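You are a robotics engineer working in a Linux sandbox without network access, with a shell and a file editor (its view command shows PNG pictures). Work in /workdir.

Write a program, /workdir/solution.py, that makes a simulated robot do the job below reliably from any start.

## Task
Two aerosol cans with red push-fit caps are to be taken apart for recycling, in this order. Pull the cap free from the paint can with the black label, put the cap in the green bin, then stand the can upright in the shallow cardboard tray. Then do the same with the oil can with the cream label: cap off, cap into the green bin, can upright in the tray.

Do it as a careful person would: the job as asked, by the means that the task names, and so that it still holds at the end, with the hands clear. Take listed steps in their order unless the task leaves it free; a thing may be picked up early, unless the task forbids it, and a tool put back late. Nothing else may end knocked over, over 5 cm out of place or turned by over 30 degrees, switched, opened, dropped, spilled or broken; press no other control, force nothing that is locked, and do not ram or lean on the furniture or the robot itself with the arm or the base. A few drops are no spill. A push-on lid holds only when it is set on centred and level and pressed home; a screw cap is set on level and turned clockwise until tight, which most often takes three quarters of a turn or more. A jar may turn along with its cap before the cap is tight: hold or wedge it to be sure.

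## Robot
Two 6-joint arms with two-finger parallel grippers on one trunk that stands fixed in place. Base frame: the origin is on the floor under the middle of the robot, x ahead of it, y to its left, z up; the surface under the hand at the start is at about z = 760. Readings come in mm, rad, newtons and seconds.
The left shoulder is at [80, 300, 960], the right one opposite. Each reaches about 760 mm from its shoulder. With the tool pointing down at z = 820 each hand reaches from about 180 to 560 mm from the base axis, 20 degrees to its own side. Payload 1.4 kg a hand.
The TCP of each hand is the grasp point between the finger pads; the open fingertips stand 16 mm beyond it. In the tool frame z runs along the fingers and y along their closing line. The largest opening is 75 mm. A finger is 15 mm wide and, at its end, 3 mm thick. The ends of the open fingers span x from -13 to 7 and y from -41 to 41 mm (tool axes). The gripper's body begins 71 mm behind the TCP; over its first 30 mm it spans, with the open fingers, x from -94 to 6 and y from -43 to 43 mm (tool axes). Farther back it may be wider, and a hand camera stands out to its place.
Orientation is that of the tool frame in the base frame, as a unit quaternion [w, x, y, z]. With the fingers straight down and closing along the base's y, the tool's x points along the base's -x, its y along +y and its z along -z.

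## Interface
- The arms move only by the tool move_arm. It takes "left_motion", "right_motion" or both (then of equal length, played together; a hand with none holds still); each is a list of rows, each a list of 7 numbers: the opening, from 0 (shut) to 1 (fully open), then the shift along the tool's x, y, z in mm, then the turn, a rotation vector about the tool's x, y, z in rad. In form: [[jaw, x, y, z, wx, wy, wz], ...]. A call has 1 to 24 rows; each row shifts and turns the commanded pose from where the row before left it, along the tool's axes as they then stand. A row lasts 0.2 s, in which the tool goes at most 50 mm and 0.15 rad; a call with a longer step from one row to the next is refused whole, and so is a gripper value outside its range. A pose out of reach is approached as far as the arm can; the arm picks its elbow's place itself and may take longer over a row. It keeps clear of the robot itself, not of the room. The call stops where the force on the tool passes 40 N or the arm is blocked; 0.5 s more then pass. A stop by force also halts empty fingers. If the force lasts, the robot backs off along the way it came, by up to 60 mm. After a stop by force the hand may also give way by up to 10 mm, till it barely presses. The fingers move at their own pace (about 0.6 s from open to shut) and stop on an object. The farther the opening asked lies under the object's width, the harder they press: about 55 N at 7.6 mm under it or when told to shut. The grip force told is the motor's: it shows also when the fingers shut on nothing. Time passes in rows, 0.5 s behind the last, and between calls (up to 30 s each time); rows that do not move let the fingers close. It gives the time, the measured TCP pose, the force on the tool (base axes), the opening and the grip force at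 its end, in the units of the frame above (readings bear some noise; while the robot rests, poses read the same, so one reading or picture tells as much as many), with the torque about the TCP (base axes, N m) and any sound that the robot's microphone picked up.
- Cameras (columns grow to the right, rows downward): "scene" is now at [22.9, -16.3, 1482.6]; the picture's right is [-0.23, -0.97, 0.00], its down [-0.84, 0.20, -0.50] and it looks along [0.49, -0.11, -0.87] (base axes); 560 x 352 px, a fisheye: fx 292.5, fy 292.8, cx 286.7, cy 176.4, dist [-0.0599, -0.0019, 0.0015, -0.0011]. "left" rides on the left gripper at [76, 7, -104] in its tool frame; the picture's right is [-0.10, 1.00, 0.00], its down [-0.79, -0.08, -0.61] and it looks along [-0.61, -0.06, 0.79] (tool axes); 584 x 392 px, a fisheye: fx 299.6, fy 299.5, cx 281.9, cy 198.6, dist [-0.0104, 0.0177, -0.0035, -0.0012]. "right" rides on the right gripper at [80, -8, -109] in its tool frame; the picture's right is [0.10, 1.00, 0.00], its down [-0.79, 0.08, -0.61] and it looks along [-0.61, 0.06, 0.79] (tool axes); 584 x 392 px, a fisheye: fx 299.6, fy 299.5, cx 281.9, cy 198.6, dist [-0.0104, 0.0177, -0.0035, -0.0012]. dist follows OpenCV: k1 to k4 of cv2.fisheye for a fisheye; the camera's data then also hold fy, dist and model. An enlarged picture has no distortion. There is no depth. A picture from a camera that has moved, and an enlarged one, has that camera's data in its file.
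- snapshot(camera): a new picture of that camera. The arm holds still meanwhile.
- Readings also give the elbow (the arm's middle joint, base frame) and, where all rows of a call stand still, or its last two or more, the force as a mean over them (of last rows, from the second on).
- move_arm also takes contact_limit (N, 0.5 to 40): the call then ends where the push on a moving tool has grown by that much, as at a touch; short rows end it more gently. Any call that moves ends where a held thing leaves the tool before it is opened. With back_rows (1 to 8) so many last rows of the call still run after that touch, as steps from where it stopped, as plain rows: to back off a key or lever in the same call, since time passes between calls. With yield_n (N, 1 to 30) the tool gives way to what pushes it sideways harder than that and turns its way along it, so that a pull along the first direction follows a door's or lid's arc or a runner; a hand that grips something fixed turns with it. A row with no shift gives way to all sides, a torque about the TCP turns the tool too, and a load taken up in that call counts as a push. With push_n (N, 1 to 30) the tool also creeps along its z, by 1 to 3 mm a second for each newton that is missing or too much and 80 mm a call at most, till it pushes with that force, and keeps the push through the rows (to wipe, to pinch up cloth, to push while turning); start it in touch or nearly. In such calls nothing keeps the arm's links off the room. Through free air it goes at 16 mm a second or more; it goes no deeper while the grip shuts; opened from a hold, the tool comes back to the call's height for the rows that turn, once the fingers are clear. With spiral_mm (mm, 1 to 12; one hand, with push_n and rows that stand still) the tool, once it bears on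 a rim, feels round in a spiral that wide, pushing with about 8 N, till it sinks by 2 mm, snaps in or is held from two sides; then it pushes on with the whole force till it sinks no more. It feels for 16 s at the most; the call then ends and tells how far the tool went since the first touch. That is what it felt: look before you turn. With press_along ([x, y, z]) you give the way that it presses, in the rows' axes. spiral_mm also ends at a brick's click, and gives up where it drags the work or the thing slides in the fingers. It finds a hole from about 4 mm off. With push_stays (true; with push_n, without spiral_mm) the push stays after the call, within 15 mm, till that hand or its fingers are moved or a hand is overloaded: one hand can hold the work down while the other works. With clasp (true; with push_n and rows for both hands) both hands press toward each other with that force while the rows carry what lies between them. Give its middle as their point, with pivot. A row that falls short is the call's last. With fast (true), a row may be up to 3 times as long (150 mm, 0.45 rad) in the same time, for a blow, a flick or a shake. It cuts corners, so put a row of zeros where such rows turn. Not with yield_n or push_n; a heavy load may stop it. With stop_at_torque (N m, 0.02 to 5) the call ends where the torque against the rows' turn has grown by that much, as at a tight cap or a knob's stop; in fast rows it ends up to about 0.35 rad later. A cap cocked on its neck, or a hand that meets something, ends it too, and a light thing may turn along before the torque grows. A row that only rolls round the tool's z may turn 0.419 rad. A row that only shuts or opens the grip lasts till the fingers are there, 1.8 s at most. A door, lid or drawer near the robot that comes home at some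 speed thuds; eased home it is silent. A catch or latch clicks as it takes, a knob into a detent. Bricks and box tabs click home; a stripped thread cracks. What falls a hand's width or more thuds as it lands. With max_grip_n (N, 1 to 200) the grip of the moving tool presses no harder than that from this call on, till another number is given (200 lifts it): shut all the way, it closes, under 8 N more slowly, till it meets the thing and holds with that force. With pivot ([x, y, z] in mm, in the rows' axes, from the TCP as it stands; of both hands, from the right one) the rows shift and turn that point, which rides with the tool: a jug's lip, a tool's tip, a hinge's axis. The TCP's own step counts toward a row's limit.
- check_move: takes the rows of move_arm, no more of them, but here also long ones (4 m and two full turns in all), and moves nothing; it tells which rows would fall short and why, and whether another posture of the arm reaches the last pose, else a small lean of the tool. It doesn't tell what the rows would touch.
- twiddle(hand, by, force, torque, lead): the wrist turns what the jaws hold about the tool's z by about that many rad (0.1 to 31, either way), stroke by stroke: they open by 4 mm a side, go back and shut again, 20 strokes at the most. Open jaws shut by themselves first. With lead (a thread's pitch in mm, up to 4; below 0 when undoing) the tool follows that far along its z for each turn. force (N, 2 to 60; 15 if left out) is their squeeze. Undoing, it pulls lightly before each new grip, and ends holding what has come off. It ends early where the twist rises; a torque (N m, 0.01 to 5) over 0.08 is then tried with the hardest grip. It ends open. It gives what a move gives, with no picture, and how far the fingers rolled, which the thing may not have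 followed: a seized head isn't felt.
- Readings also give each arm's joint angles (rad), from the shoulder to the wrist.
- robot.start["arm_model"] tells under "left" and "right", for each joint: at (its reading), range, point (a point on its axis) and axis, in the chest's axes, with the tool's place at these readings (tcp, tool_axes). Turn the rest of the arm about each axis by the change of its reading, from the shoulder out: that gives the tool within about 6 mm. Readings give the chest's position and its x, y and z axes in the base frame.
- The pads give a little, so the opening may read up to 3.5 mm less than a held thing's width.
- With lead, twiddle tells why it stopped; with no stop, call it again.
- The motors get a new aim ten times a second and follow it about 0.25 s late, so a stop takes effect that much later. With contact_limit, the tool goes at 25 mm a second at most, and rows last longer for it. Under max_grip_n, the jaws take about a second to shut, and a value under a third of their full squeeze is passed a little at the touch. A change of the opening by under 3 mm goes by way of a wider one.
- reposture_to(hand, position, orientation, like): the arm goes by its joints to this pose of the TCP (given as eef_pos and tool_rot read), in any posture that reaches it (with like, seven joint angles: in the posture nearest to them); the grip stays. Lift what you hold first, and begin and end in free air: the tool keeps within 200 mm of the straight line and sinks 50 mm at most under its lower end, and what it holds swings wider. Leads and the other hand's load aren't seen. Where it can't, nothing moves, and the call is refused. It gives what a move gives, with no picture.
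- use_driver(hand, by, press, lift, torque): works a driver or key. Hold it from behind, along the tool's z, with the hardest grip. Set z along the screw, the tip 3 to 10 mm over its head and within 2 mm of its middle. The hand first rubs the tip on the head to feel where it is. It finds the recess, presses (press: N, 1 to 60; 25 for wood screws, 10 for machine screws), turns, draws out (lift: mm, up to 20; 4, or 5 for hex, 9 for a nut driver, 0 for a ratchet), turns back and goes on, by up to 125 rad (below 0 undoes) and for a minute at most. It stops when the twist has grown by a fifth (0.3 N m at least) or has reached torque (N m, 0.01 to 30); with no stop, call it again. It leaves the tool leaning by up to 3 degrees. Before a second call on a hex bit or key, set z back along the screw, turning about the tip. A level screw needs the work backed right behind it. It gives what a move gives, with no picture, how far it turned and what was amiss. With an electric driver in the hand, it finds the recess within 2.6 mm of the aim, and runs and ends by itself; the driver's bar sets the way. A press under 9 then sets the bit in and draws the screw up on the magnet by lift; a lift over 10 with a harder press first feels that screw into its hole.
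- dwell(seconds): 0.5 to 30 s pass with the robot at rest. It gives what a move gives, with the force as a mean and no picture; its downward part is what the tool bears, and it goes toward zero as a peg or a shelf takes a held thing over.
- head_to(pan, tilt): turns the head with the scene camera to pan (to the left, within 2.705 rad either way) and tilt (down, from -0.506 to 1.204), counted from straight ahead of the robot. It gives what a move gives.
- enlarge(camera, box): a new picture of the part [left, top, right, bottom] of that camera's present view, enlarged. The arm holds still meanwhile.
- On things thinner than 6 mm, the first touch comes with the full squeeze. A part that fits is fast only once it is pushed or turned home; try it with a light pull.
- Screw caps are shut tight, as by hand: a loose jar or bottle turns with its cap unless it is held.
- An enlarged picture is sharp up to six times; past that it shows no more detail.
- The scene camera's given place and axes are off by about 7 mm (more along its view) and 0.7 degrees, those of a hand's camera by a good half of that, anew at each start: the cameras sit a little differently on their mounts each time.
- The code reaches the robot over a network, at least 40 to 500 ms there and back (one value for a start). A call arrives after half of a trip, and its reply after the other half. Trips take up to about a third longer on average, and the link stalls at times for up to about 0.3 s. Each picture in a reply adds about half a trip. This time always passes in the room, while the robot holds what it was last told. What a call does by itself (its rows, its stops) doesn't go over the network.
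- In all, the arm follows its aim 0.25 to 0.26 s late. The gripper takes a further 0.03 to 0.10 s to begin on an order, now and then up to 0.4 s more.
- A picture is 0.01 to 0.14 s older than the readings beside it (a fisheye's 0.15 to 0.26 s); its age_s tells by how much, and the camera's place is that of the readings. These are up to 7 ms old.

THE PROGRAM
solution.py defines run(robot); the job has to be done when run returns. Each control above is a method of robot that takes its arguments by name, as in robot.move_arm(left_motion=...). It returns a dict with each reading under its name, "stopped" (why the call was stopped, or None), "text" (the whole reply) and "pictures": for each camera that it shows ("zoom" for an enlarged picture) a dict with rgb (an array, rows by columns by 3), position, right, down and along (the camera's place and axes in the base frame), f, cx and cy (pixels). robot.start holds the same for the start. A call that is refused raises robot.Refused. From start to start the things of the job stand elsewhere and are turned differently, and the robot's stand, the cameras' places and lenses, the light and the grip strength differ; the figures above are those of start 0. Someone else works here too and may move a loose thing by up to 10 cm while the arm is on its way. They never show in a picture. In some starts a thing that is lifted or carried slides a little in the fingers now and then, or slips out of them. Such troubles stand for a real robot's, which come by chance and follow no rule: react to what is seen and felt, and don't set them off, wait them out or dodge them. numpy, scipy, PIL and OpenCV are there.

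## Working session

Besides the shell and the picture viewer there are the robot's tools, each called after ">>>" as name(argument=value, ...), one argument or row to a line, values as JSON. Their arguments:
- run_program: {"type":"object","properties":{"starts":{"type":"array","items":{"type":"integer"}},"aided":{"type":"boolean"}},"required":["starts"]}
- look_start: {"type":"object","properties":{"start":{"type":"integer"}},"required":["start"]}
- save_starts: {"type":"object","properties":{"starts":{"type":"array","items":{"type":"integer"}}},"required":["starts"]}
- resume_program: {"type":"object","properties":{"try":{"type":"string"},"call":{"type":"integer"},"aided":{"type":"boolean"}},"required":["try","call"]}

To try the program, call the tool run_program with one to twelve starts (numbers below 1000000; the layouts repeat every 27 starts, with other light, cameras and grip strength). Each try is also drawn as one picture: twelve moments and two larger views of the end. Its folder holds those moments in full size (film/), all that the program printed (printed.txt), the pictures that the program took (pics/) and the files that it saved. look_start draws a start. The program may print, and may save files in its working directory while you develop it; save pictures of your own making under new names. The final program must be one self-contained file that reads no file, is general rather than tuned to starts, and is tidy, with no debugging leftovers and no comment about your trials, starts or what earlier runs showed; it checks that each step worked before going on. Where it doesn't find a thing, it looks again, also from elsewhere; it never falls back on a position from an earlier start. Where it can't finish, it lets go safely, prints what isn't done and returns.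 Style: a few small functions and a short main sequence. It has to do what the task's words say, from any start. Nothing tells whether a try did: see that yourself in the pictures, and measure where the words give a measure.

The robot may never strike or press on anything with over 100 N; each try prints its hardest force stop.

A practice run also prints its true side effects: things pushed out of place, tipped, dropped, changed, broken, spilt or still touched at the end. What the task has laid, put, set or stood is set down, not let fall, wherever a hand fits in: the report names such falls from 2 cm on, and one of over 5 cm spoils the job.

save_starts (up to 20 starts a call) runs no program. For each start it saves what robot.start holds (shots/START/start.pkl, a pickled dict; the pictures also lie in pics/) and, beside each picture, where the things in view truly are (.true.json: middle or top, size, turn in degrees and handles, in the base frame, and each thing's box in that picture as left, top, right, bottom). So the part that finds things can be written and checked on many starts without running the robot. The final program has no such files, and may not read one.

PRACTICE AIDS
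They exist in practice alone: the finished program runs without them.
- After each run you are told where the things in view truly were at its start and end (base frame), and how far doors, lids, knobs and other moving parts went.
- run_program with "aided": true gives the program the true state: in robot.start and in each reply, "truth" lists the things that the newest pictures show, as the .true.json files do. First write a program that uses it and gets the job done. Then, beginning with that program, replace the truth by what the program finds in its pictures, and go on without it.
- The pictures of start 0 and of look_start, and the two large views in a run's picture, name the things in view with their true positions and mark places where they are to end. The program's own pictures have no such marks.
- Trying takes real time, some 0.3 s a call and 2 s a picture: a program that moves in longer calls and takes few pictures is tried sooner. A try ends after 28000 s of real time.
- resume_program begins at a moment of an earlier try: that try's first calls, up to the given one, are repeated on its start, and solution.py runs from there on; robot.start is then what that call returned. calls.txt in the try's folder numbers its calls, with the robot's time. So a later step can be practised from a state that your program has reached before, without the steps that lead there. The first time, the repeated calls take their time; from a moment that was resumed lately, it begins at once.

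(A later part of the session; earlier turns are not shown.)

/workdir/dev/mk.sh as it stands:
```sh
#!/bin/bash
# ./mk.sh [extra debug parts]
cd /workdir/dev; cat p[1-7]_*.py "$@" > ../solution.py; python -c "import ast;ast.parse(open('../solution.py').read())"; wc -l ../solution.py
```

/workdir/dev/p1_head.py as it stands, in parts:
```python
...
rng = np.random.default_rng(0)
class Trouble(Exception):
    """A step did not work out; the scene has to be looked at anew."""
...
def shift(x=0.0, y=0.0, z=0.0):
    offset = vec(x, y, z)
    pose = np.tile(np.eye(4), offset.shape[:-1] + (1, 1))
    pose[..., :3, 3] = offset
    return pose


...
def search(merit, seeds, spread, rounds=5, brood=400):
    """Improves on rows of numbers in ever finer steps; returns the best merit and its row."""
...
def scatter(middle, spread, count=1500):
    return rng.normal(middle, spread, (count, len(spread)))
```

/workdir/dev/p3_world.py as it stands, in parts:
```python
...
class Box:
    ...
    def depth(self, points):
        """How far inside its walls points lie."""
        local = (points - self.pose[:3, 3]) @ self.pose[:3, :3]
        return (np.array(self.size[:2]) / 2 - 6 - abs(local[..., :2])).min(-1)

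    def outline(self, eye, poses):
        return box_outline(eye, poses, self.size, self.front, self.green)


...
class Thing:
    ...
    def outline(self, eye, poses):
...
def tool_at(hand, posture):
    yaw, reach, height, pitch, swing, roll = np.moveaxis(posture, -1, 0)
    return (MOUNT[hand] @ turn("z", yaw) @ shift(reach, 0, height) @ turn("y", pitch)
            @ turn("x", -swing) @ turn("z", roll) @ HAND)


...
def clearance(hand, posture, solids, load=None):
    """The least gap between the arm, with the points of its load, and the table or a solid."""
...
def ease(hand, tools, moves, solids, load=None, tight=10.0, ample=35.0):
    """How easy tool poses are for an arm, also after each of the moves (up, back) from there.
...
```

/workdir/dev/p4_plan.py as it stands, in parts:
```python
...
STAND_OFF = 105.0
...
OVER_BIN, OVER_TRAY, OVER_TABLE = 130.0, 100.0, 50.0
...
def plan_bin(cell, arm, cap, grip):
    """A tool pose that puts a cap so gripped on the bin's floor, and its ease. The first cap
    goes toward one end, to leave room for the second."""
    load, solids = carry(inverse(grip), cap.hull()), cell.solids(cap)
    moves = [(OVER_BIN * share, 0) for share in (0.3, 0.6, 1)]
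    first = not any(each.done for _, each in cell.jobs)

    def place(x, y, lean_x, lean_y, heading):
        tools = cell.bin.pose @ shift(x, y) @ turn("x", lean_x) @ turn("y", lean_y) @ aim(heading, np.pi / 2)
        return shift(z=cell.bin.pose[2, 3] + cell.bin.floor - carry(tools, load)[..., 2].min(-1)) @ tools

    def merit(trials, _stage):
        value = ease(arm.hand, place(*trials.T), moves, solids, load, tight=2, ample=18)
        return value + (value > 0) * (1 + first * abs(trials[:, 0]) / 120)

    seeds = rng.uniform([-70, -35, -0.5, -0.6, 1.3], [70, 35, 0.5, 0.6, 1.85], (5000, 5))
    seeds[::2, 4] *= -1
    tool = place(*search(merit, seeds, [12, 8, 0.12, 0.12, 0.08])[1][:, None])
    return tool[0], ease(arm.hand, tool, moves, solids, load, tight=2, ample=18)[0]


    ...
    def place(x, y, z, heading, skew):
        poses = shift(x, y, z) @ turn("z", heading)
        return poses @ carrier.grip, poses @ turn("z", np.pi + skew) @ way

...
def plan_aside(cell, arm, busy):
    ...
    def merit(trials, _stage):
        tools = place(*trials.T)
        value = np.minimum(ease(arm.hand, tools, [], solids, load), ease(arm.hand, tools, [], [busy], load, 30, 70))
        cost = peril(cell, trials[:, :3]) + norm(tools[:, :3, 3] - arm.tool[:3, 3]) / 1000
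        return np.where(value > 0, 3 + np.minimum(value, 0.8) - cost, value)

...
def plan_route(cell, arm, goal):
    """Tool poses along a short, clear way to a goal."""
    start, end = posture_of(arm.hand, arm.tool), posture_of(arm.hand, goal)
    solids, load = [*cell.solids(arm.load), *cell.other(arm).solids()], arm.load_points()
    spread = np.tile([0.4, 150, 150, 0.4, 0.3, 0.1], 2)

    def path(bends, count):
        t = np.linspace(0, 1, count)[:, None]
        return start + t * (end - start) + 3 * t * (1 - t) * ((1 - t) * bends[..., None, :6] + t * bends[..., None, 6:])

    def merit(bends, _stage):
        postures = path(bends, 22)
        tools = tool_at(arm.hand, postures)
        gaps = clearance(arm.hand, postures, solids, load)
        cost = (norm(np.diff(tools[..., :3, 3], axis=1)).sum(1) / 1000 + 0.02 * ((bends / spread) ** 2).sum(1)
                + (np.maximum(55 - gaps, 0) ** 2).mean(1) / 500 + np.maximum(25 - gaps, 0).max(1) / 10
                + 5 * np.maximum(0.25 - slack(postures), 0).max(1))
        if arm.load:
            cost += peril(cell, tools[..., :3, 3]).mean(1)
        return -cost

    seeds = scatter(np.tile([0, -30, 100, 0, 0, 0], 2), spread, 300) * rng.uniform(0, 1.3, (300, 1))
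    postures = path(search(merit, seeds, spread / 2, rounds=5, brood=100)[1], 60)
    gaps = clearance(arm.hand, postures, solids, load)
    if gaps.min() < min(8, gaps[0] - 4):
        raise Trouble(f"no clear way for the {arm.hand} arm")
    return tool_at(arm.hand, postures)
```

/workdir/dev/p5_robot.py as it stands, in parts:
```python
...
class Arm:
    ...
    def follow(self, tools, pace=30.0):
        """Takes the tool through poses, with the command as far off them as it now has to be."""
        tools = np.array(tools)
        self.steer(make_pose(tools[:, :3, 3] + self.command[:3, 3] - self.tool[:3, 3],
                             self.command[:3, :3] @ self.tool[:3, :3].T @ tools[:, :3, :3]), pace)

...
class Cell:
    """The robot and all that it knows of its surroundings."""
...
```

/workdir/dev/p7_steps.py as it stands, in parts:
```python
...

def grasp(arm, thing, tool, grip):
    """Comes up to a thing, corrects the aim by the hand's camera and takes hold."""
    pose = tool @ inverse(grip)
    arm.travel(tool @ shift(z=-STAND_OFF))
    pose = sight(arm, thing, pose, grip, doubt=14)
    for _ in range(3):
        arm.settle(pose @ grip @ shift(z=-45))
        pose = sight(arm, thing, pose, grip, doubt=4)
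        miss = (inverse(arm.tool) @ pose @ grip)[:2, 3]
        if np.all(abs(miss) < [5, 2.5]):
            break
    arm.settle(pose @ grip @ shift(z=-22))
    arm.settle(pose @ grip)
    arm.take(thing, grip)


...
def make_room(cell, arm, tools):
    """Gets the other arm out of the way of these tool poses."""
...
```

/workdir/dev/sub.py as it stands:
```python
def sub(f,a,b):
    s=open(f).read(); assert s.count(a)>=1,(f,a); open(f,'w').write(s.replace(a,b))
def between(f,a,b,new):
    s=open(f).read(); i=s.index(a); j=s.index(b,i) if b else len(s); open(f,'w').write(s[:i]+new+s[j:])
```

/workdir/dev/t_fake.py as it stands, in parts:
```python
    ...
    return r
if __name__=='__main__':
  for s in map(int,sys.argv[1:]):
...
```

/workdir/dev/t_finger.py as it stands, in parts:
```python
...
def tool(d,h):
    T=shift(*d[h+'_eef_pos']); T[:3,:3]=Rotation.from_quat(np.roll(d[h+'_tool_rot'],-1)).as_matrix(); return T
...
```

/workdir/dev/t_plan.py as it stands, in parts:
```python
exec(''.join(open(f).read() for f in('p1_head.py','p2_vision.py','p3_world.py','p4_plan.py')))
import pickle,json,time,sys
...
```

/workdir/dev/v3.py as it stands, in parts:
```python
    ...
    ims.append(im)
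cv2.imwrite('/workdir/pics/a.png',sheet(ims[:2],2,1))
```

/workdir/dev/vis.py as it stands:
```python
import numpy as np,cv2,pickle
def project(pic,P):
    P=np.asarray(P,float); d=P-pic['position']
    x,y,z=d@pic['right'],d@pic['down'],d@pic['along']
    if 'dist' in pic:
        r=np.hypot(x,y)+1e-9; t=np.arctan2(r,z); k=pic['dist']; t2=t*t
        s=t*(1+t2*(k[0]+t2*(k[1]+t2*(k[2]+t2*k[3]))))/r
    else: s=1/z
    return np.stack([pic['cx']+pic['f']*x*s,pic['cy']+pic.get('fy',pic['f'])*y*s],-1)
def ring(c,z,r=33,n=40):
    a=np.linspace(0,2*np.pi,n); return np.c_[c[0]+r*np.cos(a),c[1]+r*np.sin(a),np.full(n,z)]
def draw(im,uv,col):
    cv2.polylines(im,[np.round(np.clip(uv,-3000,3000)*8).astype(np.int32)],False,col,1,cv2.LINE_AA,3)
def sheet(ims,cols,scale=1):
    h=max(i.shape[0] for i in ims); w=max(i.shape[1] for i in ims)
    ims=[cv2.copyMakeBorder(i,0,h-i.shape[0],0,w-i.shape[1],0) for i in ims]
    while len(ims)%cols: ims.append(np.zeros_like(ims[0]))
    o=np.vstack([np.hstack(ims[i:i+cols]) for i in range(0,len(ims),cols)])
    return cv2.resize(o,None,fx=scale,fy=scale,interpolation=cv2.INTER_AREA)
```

```bash
cd /workdir/dev
python - <<'E'
from sub import *
sub('p4_plan.py',"""        value = ease(arm.hand, place(*trials.T), moves, solids, load, tight=2, ample=18)
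""","""        tools = place(*trials.T)
        value = np.minimum(ease(arm.hand, tools, moves, solids, load, 2, 18), cell.bin.depth(tools[:, :3, 3]) / 30)
""")
sub('p4_plan.py',"solids, load, tight=2, ample=18)[0]","solids, load, 2, 18)[0]")
sub('p4_plan.py',"path(bends, 22)","path(bends, 30)")
between('p4_plan.py',"    seeds = scatter(np.tile([0, -30",None,'''    for daring in (1, 2, 3):
        seeds = scatter(np.tile([0, -30, 100, 0, 0, 0], 2), spread, 200 * daring) * rng.uniform(0, daring, (200 * daring, 1))
        postures = path(search(merit, seeds, spread / 2, rounds=4 + daring, brood=80 * daring)[1], 60)
        gaps = clearance(arm.hand, postures, solids, load)
        if gaps.min() > min(28 - 7 * daring, gaps[0] - 4, gaps[-1] - 4):
            return tool_at(arm.hand, postures)
    raise Trouble(f"no clear way for the {arm.hand} arm")
''')
sub('p7_steps.py','''    grasp(arm, thing, tool, grip)
    arm.follow([shift(z=OVER_TABLE''','''    make_room(cell, arm, tool @ shift(z=[0, -STAND_OFF]))
    grasp(arm, thing, tool, grip)
    arm.follow([shift(z=OVER_TABLE''')
E
cat > dbg.py <<'E'


# ================================================================ debugging only
import pickle, time, traceback
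np.set_printoptions(precision=1, suppress=True, linewidth=200)
_out, _fits, _state = open("out.txt", "w"), [], {}
def log(*a):
    print(f"{_state.get('clock', 0):6.1f}", *a, file=_out, flush=True)
def _short(a):
    if isinstance(a, Arm): return a.hand
    if isinstance(a, (Thing, Box)): return a.name
    if isinstance(a, np.ndarray) and a.shape == (4, 4): return f"{a[:3, 3].round()}p{np.degrees(np.arcsin(np.clip(-a[2, 2], -1, 1))):.0f}"
    return ""
def _wrap(name):
    inner = globals()[name]
    def outer(*a, **k):
        log(name, *filter(None, map(_short, a)))
        return inner(*a, **k)
    globals()[name] = outer
for _name in "survey grasp pull_cap hand_over set_down relay put_in_bin stand withdraw".split(): _wrap(_name)
_call = Cell.call
def _logged_call(self, control, **k):
    robot = self.robot
    class Spy:
        Refused = robot.Refused
        def __getattr__(s, n):
            def f(**kk):
                r = getattr(robot, n)(**kk); _state["clock"] = r["clock"]; _state["reply"] = r; return r
            return f
    self.robot = Spy()
    try:
        return _call(self, control, **k)
    finally:
        self.robot = robot
        r = _state["reply"]
        extra = [l for l in r["text"].split("\n") if l.strip() and not l.startswith(("left", "right", "chest", "head", "clock"))]
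        for arm in self.arms:
            rows = k.get(arm.hand + "_motion")
            if rows:
                rot = np.degrees(Rotation.from_matrix(arm.command[:3, :3] @ arm.tool[:3, :3].T).as_rotvec())
                log("   mv", arm.hand[0], len(rows), arm.tool[:3, 3], "off", (arm.command - arm.tool)[:3, 3], rot, "F", np.array(r[arm.hand + "_force"]).round(), "op", arm.opening)
        if extra: log("   TEXT", extra)
Cell.call = _logged_call
_snapshot = Cell.snapshot
def _logged_snapshot(self, camera):
    robot = self.robot
    class Spy:
        def snapshot(s, **k):
            r = robot.snapshot(**k); _state["truth"] = r.get("truth"); return r
    self.robot = Spy()
    try: picture = _snapshot(self, camera)
    finally: self.robot = robot
    picture.update(truth=_state["truth"], camera=camera, clock=_state.get("clock"), tools={a.hand: a.tool for a in self.arms}, fits=[])
    _fits.append(picture)
    return picture
Cell.snapshot = _logged_snapshot
_fit = fit
def fit(picture, colour, outline, place, seeds, spread, blur=3.0):
    score, pose, numbers = _fit(picture, colour, outline, place, seeds, spread, blur)
    who = getattr(outline, "__self__", None)
    name = f"{who.name}/{getattr(who, 'kind', '')}" if who else "fingers"
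    o = outline(picture["position"], pose[None])
    picture["fits"].append(dict(name=name, score=score, pose=pose, numbers=numbers, hidden=picture["hidden"] > 0, start=place(*seeds.mean(0)[:, None])[0],
                                uv=project(picture, o[0])[0][(o[2][0] + abs(o[3][0])) > 0]))
    if picture["camera"] != "scene" or score > 0.28:
        log("  fit", len(_fits) - 1, picture["camera"], name, f"{score:.2f}", np.where(abs(seeds.std(0)) < 1, np.degrees(numbers), numbers))
    return score, pose, numbers
_print = print
def print(*a):
    log("PRINT", *a); _print(*a)
_run = run
def run(robot):
    t0 = time.process_time()
    try: _run(robot)
    except Exception: log(traceback.format_exc()); _print(traceback.format_exc()[-600:])
    finally:
        for p in _fits:
            p["jpg"] = cv2.imencode(".jpg", p.pop("rgb"), [1, 96, cv2.IMWRITE_JPEG_SAMPLING_FACTOR, 0x111111])[1]
            p["hidden"] = np.packbits(p["hidden"] > 0)
            for f in p["fits"]: f["hidden"] = np.packbits(f["hidden"])
        pickle.dump(_fits, open("log.pkl", "wb")); log("cpu", time.process_time() - t0)
E
cat > vw.py <<'E'
import sys,glob,pickle,numpy as np,cv2
from vis import sheet
def load(run):
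    L=pickle.load(open(glob.glob(f'/workdir/runs/{run}*/log.pkl')[0],'rb'))
    for p in L:
        p['rgb']=cv2.imdecode(p['jpg'],1); sh=p['rgb'].shape[:2]
        un=lambda h:np.unpackbits(h)[:sh[0]*sh[1]].reshape(sh).astype(np.float32)
        p['hidden']=un(p['hidden'])
        for f in p['fits']: f['hidden']=un(f['hidden'])
    return L
def draw(p,i,S=1):
    im=cv2.resize((255*(p['rgb'][:,:,::-1]/255.)**.75).astype(np.uint8),None,fx=S,fy=S); best={}
    for f in p['fits']:
        if f['score']>best.get(f['name'],{'score':-9})['score']: best[f['name']]=f
    for k,f in enumerate(best.values()):
        col=[(0,255,0),(255,255,0),(0,255,255),(255,0,255),(255,128,0),(0,128,255)][k%6]
        for uv in f['uv']: cv2.circle(im,tuple(np.round(((np.clip(uv,-99,999)+.5)*S-.5)*4).astype(int)),4,col,-1,cv2.LINE_AA,2)
        cv2.putText(im,f"{i} {f['name']} {f['score']:.2f}",(5,15+15*k),0,.45,col)
    return im
if __name__=='__main__':
    ims=[]
    for a in sys.argv[1:]:
        run,idx=a.split(':'); L=load(run)
        ims+=[draw(L[i],i) for i in (range(len(L)) if not idx else eval(f'np.r_[{idx.replace("-",":")}]')) if i<len(L)]
    cv2.imwrite('/workdir/pics/a.png',sheet(ims,3 if len(ims)<10 else 4,1 if len(ims)<10 else .8))
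E
./mk.sh dbg.py
```

```text
1268 ../solution.py
```

>>> run_program(
  starts=[0],
  aided=true,
)

```text
start 0: the program crashed; ended at 2 s after 1 calls; force stops 0; side effects: none; picture: runs/012_start0/film.png
truly, at the start (base frame, mm): spray can middle [431.0, -304.0, 849.0], turned -13.0 degrees; lid middle [431.0, -304.0, 933.0], turned -13.0 degrees; small cardboard tray middle [792.0, -72.0, 796.0], turned -76.0 degrees; penetrating oil can middle [443.0, 337.0, 841.0], turned -128.0 degrees; lid middle [443.0, 337.0, 913.0], turned -128.0 degrees; parts bin middle [442.0, -6.0, 822.0], turned 174.0 degrees
truly, at the end (base frame, mm): spray can middle [431.0, -304.0, 849.0], turned -13.0 degrees; lid middle [431.0, -304.0, 933.0], turned -13.0 degrees; small cardboard tray middle [792.0, -72.0, 796.0], turned -76.0 degrees; penetrating oil can middle [443.0, 337.0, 841.0], turned -128.0 degrees; lid middle [443.0, 337.0, 913.0], turned -128.0 degrees; parts bin middle [442.0, -6.0, 822.0], turned 174.0 degrees
Traceback (most recent call last):
  File "solution.py", line 1261, in run
    try: _run(robot)
         ~~~~^^^^^^^
  File "solution.py", line 1180, in run
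    withdraw(cell, arm)
    ~~~~~~~~^^^^^^^^^^^
  File "solution.py", line 1204, in outer
    log(name, *filter(None, map(_short, a)))
    ~~~^^^^^^^^^^^^^^^^^^^^^^^^^^^^^^^^^^^^^
  File "solution.py", line 1195, in log
    print(f"{_state.get('clock', 0):6.1f}", *a, file=_out, flush=True)
    ~~~~~^^^^^^^^^^^^^^^^^^^^^^^^^^^^^^^^^^^^^^^^^^^^^^^^^^^^^^^^^^^^^
TypeError: print() got an unexpected keyword argument 'file'

During handling of the above exception, another exception occurred:

Traceback (most recent call last):
  File "solution.py", line 1262, in run
    except Exception: log(traceback.format_exc()); _print(traceback.format_exc()[-600:])
                      ~~~^^^^^^^^^^^^^^^^^^^^^^^^
  File "solution.py", line 1195, in log
    print(f"{_state.get('clock', 0):6.1f}", *a, file=_out, flush=True)
    ~~~~~^^^^^^^^^^^^^^^^^^^^^^^^^^^^^^^^^^^^^^^^^^^^^^^^^^^^^^^^^^^^^
TypeError: print() got an unexpected keyword argument 'file'

During handling of the above exception, another exception occurred:

Traceback (most recent call last):
  File "solution.py", line 1268, in run
    pickle.dump(_fits, open("log.pkl", "wb")); log("cpu", time.process_time() - t0)
                                               ~~~^^^^^^^^^^^^^^^^^^^^^^^^^^^^^^^^^
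  File "solution.py", line 1195, in log
    print(f"{_state.get('clock', 0):6.1f}", *a, file=_out, flush=True)
    ~~~~~^^^^^^^^^^^^^^^^^^^^^^^^^^^^^^^^^^^^^^^^^^^^^^^^^^^^^^^^^^^^^
TypeError: print() got an unexpected keyword argument 'file'
```

```bash
cd /workdir/dev; sed -i 's/    print(f"{_state.get/    _print(f"{_state.get/' dbg.py; ./mk.sh dbg.py
```

```text
1268 ../solution.py
```

>>> run_program(
  starts=[0],
  aided=true,
)

```text
start 0: the program ran to its end; ended at 70 s after 45 calls; force stops 0; side effects: spray paint is still touched; spray paint/cap is still touched; spray paint does not stay where it was left; picture: runs/013_start0/film.png
truly, at the start (base frame, mm): spray can middle [431.0, -304.0, 849.0], turned -13.0 degrees; lid middle [431.0, -304.0, 933.0], turned -13.0 degrees; small cardboard tray middle [792.0, -72.0, 796.0], turned -76.0 degrees; penetrating oil can middle [443.0, 337.0, 841.0], turned -128.0 degrees; lid middle [443.0, 337.0, 913.0], turned -128.0 degrees; parts bin middle [442.0, -6.0, 822.0], turned 174.0 degrees
truly, at the end (base frame, mm): spray can middle [421.0, -298.0, 929.0], turned 23.0 degrees; lid middle [433.0, -296.0, 1080.0], turned 24.0 degrees; small cardboard tray middle [792.0, -72.0, 796.0], turned -76.0 degrees; penetrating oil can middle [443.0, 337.0, 841.0], turned -128.0 degrees; lid middle [443.0, 337.0, 913.0], turned -128.0 degrees; parts bin middle [442.0, -6.0, 822.0], turned 174.0 degrees
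tage) for part in np.array_split(trials, 1 + len(trials) // 1500)])
                             ~~~~~^^^^^^^^^^^^^
  File "solution.py", line 630, in merit
    gaps = clearance(arm.hand, postures, solids, load)
  File "solution.py", line 463, in clearance
    gap = np.minimum(gap, (solid.gap(points) - radii).min(-1))
                           ~~~~~~~~~^^^^^^^^
  File "solution.py", line 298, in gap
    x, y, z = np.tensordot(self.pose[:3, :3], points - self.pose[:3, 3], (0, -1)).astype(np.float32)
                           ~~~~~~~~~^^^^^^^^
TypeError: 'NoneType' object is not subscriptable
```

```bash
cd /workdir/dev; cut -c1-190 ../runs/013_start0/out.txt | head -90; python vw.py 013:
```

```text
   1.6 withdraw left
   3.3    mv l 6 [305.9 300.7 989.8] off [0.5 0.2 4.9] [ 0.1 -0.8  0.1] F [-3.  0. -3.] op 74.9
   3.3 withdraw right
   4.1    mv r 1 [ 498.2 -302.   876.6] off [-0.   0.1  0. ] [0.1 0.  0. ] F [-0. -0.  0.] op 74.9
   4.1 survey
   9.2    mv l 19 [  66.8  594.6 1091. ] off [-0.1  0.1 -0. ] [ 0.1 -0.2  0.2] F [1. 2. 4.] op 74.9
   9.9    mv l 1 [  66.3  594.5 1085.5] off [-0.2  0.4  0.7] [0.6 0.2 0.3] F [0. 1. 3.] op 74.9
  13.8    mv r 13 [ 325.5 -464.2 1115. ] off [ 0.1 -0.6  1.5] [ 0.  -0.6 -0.1] F [ 3. -1.  3.] op 74.9
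  17.0    mv r 13 [  67.2 -594.  1084.8] off [-1.1 -0.8  1.4] [ 0.2  0.4 -0.4] F [ 2. -0. -0.] op 74.9
  17.7    mv r 1 [  65.9 -594.4 1086.3] off [-0.8 -1.2  1.3] [ 0.1  0.3 -0.3] F [-0.  2. -3.] op 74.9
  20.0   fit 0 scene green bin/ 0.48 [464.6 -47.5  -7. ]
  20.0   fit 0 scene green bin/ 1.05 [460.7  -3.1  84.6]
  20.0   fit 0 scene green bin/ 1.07 [460.6  -3.1  84.6]
  20.0   fit 0 scene green bin/ 1.04 [460.8  -3.1  84.6]
  20.0   fit 0 scene green bin/ 0.52 [415.6 -41.5 173.3]
  20.0   fit 0 scene green bin/ 0.79 [460.2 -13.5 266.2]
  20.0   fit 0 scene green bin/ 0.82 [460.5 -13.8 266.2]
  20.0   fit 0 scene green bin/ 0.78 [460.6 -13.5 266.3]
  20.0   fit 0 scene tray/ 0.37 [810.2 -69.4  14.6]
  20.0   fit 0 scene tray/ 0.41 [810.2 -69.6  14.6]
  20.0   fit 0 scene tray/ 0.40 [810.2 -69.3  15. ]
  20.0   fit 0 scene tray/ 0.35 [810.  -69.1  15.1]
  20.0   fit 0 scene paint can/capped 1.25 [ 451.8 -296.5]
  20.0   fit 0 scene paint can/capped 0.79 [439.2 330. ]
  20.0   fit 0 scene paint can/capped 0.77 [439.3 330. ]
  20.0   fit 0 scene oil can/capped 1.19 [457.9 344.9]
  20.0   fit 0 scene oil can/capped 1.17 [457.8 345. ]
  20.0 grasp right paint can [ 452. -297.  935.]p50 [  0.   0. 175.]p50
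  28.6    mv r 17 [ 379.6 -298.1 1013.1] off [3.9 0.4 3.4] [-0.1 -0.5  0.1] F [-2.  1.  0.] op 74.9
  29.4    mv r 1 [ 384.3 -296.5 1015.3] off [3.9 0.3 3.5] [ 0.1 -0.7  0.1] F [-6. -1. -4.] op 74.9
  30.4   fit 1 right fingers 1.00 [3.6 3.5 2. ]
  30.4   fit 1 right paint can/capped 1.35 [-13.5  -3.7   3.7   0.4  -3.9]
  32.1    mv r 3 [ 410.8 -298.4  979.7] off [ 0.2 -1.8 -5.1] [0.3 0.5 0.3] F [-1.  0.  2.] op 74.9
  32.8    mv r 1 [ 407.4 -301.5  968.9] off [-0.1 -0.7 -2.9] [0.  0.5 0.2] F [1. 0. 3.] op 74.9
  33.6    mv r 1 [ 406.3 -301.6  968.1] off [0.7 0.4 0.1] [0.2 0.2 0.2] F [-1. -1. -0.] op 74.9
  34.3    mv r 1 [ 405.9 -300.1  968.2] off [1.9 0.1 3. ] [ 0.3 -0.2 -0. ] F [-3. -1. -3.] op 74.9
  35.4   fit 2 right fingers 1.06 [3.8 3.8 2.2]
  35.4   fit 2 right paint can/capped 1.12 [-0.5  1.3 -0.2  0.4 -0.5]
  36.8    mv r 2 [ 422.5 -299.6  959. ] off [ 1.8  0.6 -1.9] [ 0.3  0.  -0. ] F [-1. -0.  2.] op 74.9
  37.5    mv r 1 [ 424.5 -299.3  956.2] off [-0.2  0.7 -4. ] [0.2 0.7 0. ] F [ 0. -1.  2.] op 74.9
  38.3    mv r 1 [ 423.2 -298.9  954.3] off [-1.   0.5 -4.1] [0.2 0.9 0.2] F [-0. -1.  2.] op 74.9
  39.2    mv r 2 [ 433.6 -298.5  934. ] off [3.2 0.  0.3] [ 0.3 -0.1  0.3] F [-2. -0.  0.] op 74.9
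  40.0    mv r 1 [ 437.4 -299.4  936.8] off [3.6 0.5 1.9] [ 0.4 -0.3  0.3] F [-6.  0. -2.] op 74.9
  40.7    mv r 1 [ 438.2 -299.3  937.8] off [3.2 0.9 2.5] [ 0.2 -0.5  0.3] F [-3.  1. -1.] op 74.9
  42.1    mv r 1 [ 438.2 -299.3  937.9] off [3.2 0.9 2.4] [ 0.4 -0.5  0.2] F [-3.  0.  0.] op 64.8
  43.5    mv r 4 [ 428.9 -299.1  981.2] off [12.5  0.7 24.1] [ 0.3 -4.9  0.1] F [ 0.  0. -6.] op 64.8
  48.5    mv r 12 [ 427.8 -294.6 1057.9] off [ 9.7  0.3 15.6] [ 1.  -3.5  1.1] F [-5.  2. -7.] op 64.8
  49.3    mv r 1 [ 426.6 -296.4 1051.8] off [ 8.2  1.7 13.1] [ 0.8 -3.2  1. ] F [-1.  1. -4.] op 64.8
  49.3 grasp left paint can [ 427. -296.  919.]p-0 [ 0.  0. 42.]p-0
  54.3    mv l 18 [ 381.1  294.  1029.7] off [-0.3 -1.  -2.6] [ 0.3  0.3 -0.1] F [-0.  1.  2.] op 74.9
  58.5    mv l 18 [ 365.9 -208.5  922.5] off [-1.6 -3.  -2.5] [-0.3 -0.1 -0.2] F [-2.  6.  3.] op 74.9
  59.2    mv l 1 [ 364.5 -212.6  917.3] off [-1.9 -2.6 -1.1] [-0.4 -0.1 -0.1] F [-1.  4.  4.] op 74.9
  60.3   fit 3 left fingers 1.32 [ 10.4   3.3 -14.8]
  60.3   fit 3 left paint can/capped 0.73 [  5.2 -13.6   8.7  -4.2  -1.4]
  62.1    mv l 4 [ 392.9 -273.5  932.4] off [-2.1 -1.5 -7.6] [ 0.4  0.6 -0. ] F [-2.  6.  2.] op 74.9
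  62.8    mv l 1 [ 392.3 -273.1  925.8] off [-1.9 -0.9 -7.1] [0.5 0.8 0.2] F [-1.  3.  3.] op 74.9
  63.9   fit 4 left paint can/capped 0.56 [-1.3  0.6 -0.2  0.4  0. ]
  65.1    mv l 2 [ 404.2 -289.4  927.6] off [-0.2 -0.8 -8.3] [ 0.8  0.4 -0.1] F [-4.  6.  2.] op 74.9
  65.9    mv l 1 [ 405.5 -289.9  926.1] off [ 0.3 -0.4 -7.8] [ 1.   0.3 -0.2] F [-4.  7.  2.] op 74.9
  66.8    mv l 2 [ 419.6 -306.7  927.6] off [-0.1 -0.7 -8.3] [ 1.   0.2 -0. ] F [-5.  8.  2.] op 74.9
  68.3    mv l 1 [ 420.6 -306.   927.4] off [-1.1 -1.4 -8.1] [ 0.7  0.2 -0.5] F [-4.  5.  2.] op 65.1
  68.3 pull_cap paint can paint can's cap
  69.6    mv r 4 [ 433.6 -294.7 1082.4] off [1.8 1.  2.5] [0.7 0.1 0.6] F [-3.  1. -4.] op 64.8
  69.6    TEXT ['heard: pop']
  69.6 put_in_bin right [448. 108. 804.]p58
  69.6 Traceback (most recent call last):
  File "solution.py", line 1261, in run
    try: _run(robot)
         ~~~~^^^^^^^
  File "solution.py", line 1184, in run
    recycle(cell, *unfinished(cell)[0])
    ~~~~~~~^^^^^^^^^^^^^^^^^^^^^^^^^^^^
  File "solution.py", line 1151, in recycle
    bin_cap(cell, cap)
    ~~~~~~~^^^^^^^^^^^
  File "solution.py", line 1123, in bin_cap
    put_in_bin(cell, arm, goal)
    ~~~~~~~~~~^^^^^^^^^^^^^^^^^
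  File "solution.py", line 1205, in outer
    return inner(*a, **k)
  File "solution.py", line 1095, in put_in_bin
    make_room(cell, arm, shift(z=[0, OVER_BIN, OVER_BIN + 50]) @ goal)
    ~~~~~~~~~^^^^^^^^^^^^^^^^^^^^^^^^^^^^^^^^^^^^^^^^^^^^^^^^^^^^^^^^^
  File "solution.py", line 1080, in make_room
    other.travel(plan_aside(cell, other, Balls(balls.centres.reshape(-1, 3), np.tile(balls.radii, len(tools)))))
    ~~~~~~~~~~~~^^^^^^^^^^^^^^^^^^^^^^^^^^^^^^^^^^^^^^^^^^^^^^^^^^^^^^^^^^^^^^^^^^^^^^^^^^^^^^^^^^^^^^^^^^^^^^^^
  File "solution.py", line 713, in travel
    self.follow(plan_route(self.cell, self, goal)[1:], 34.0 if self.load else 46.0)
                ~~~~~~~~~~^^^^^^^^^^^^^^^^^^^^^^^
  File "solution.py", line 640, in plan_route
```

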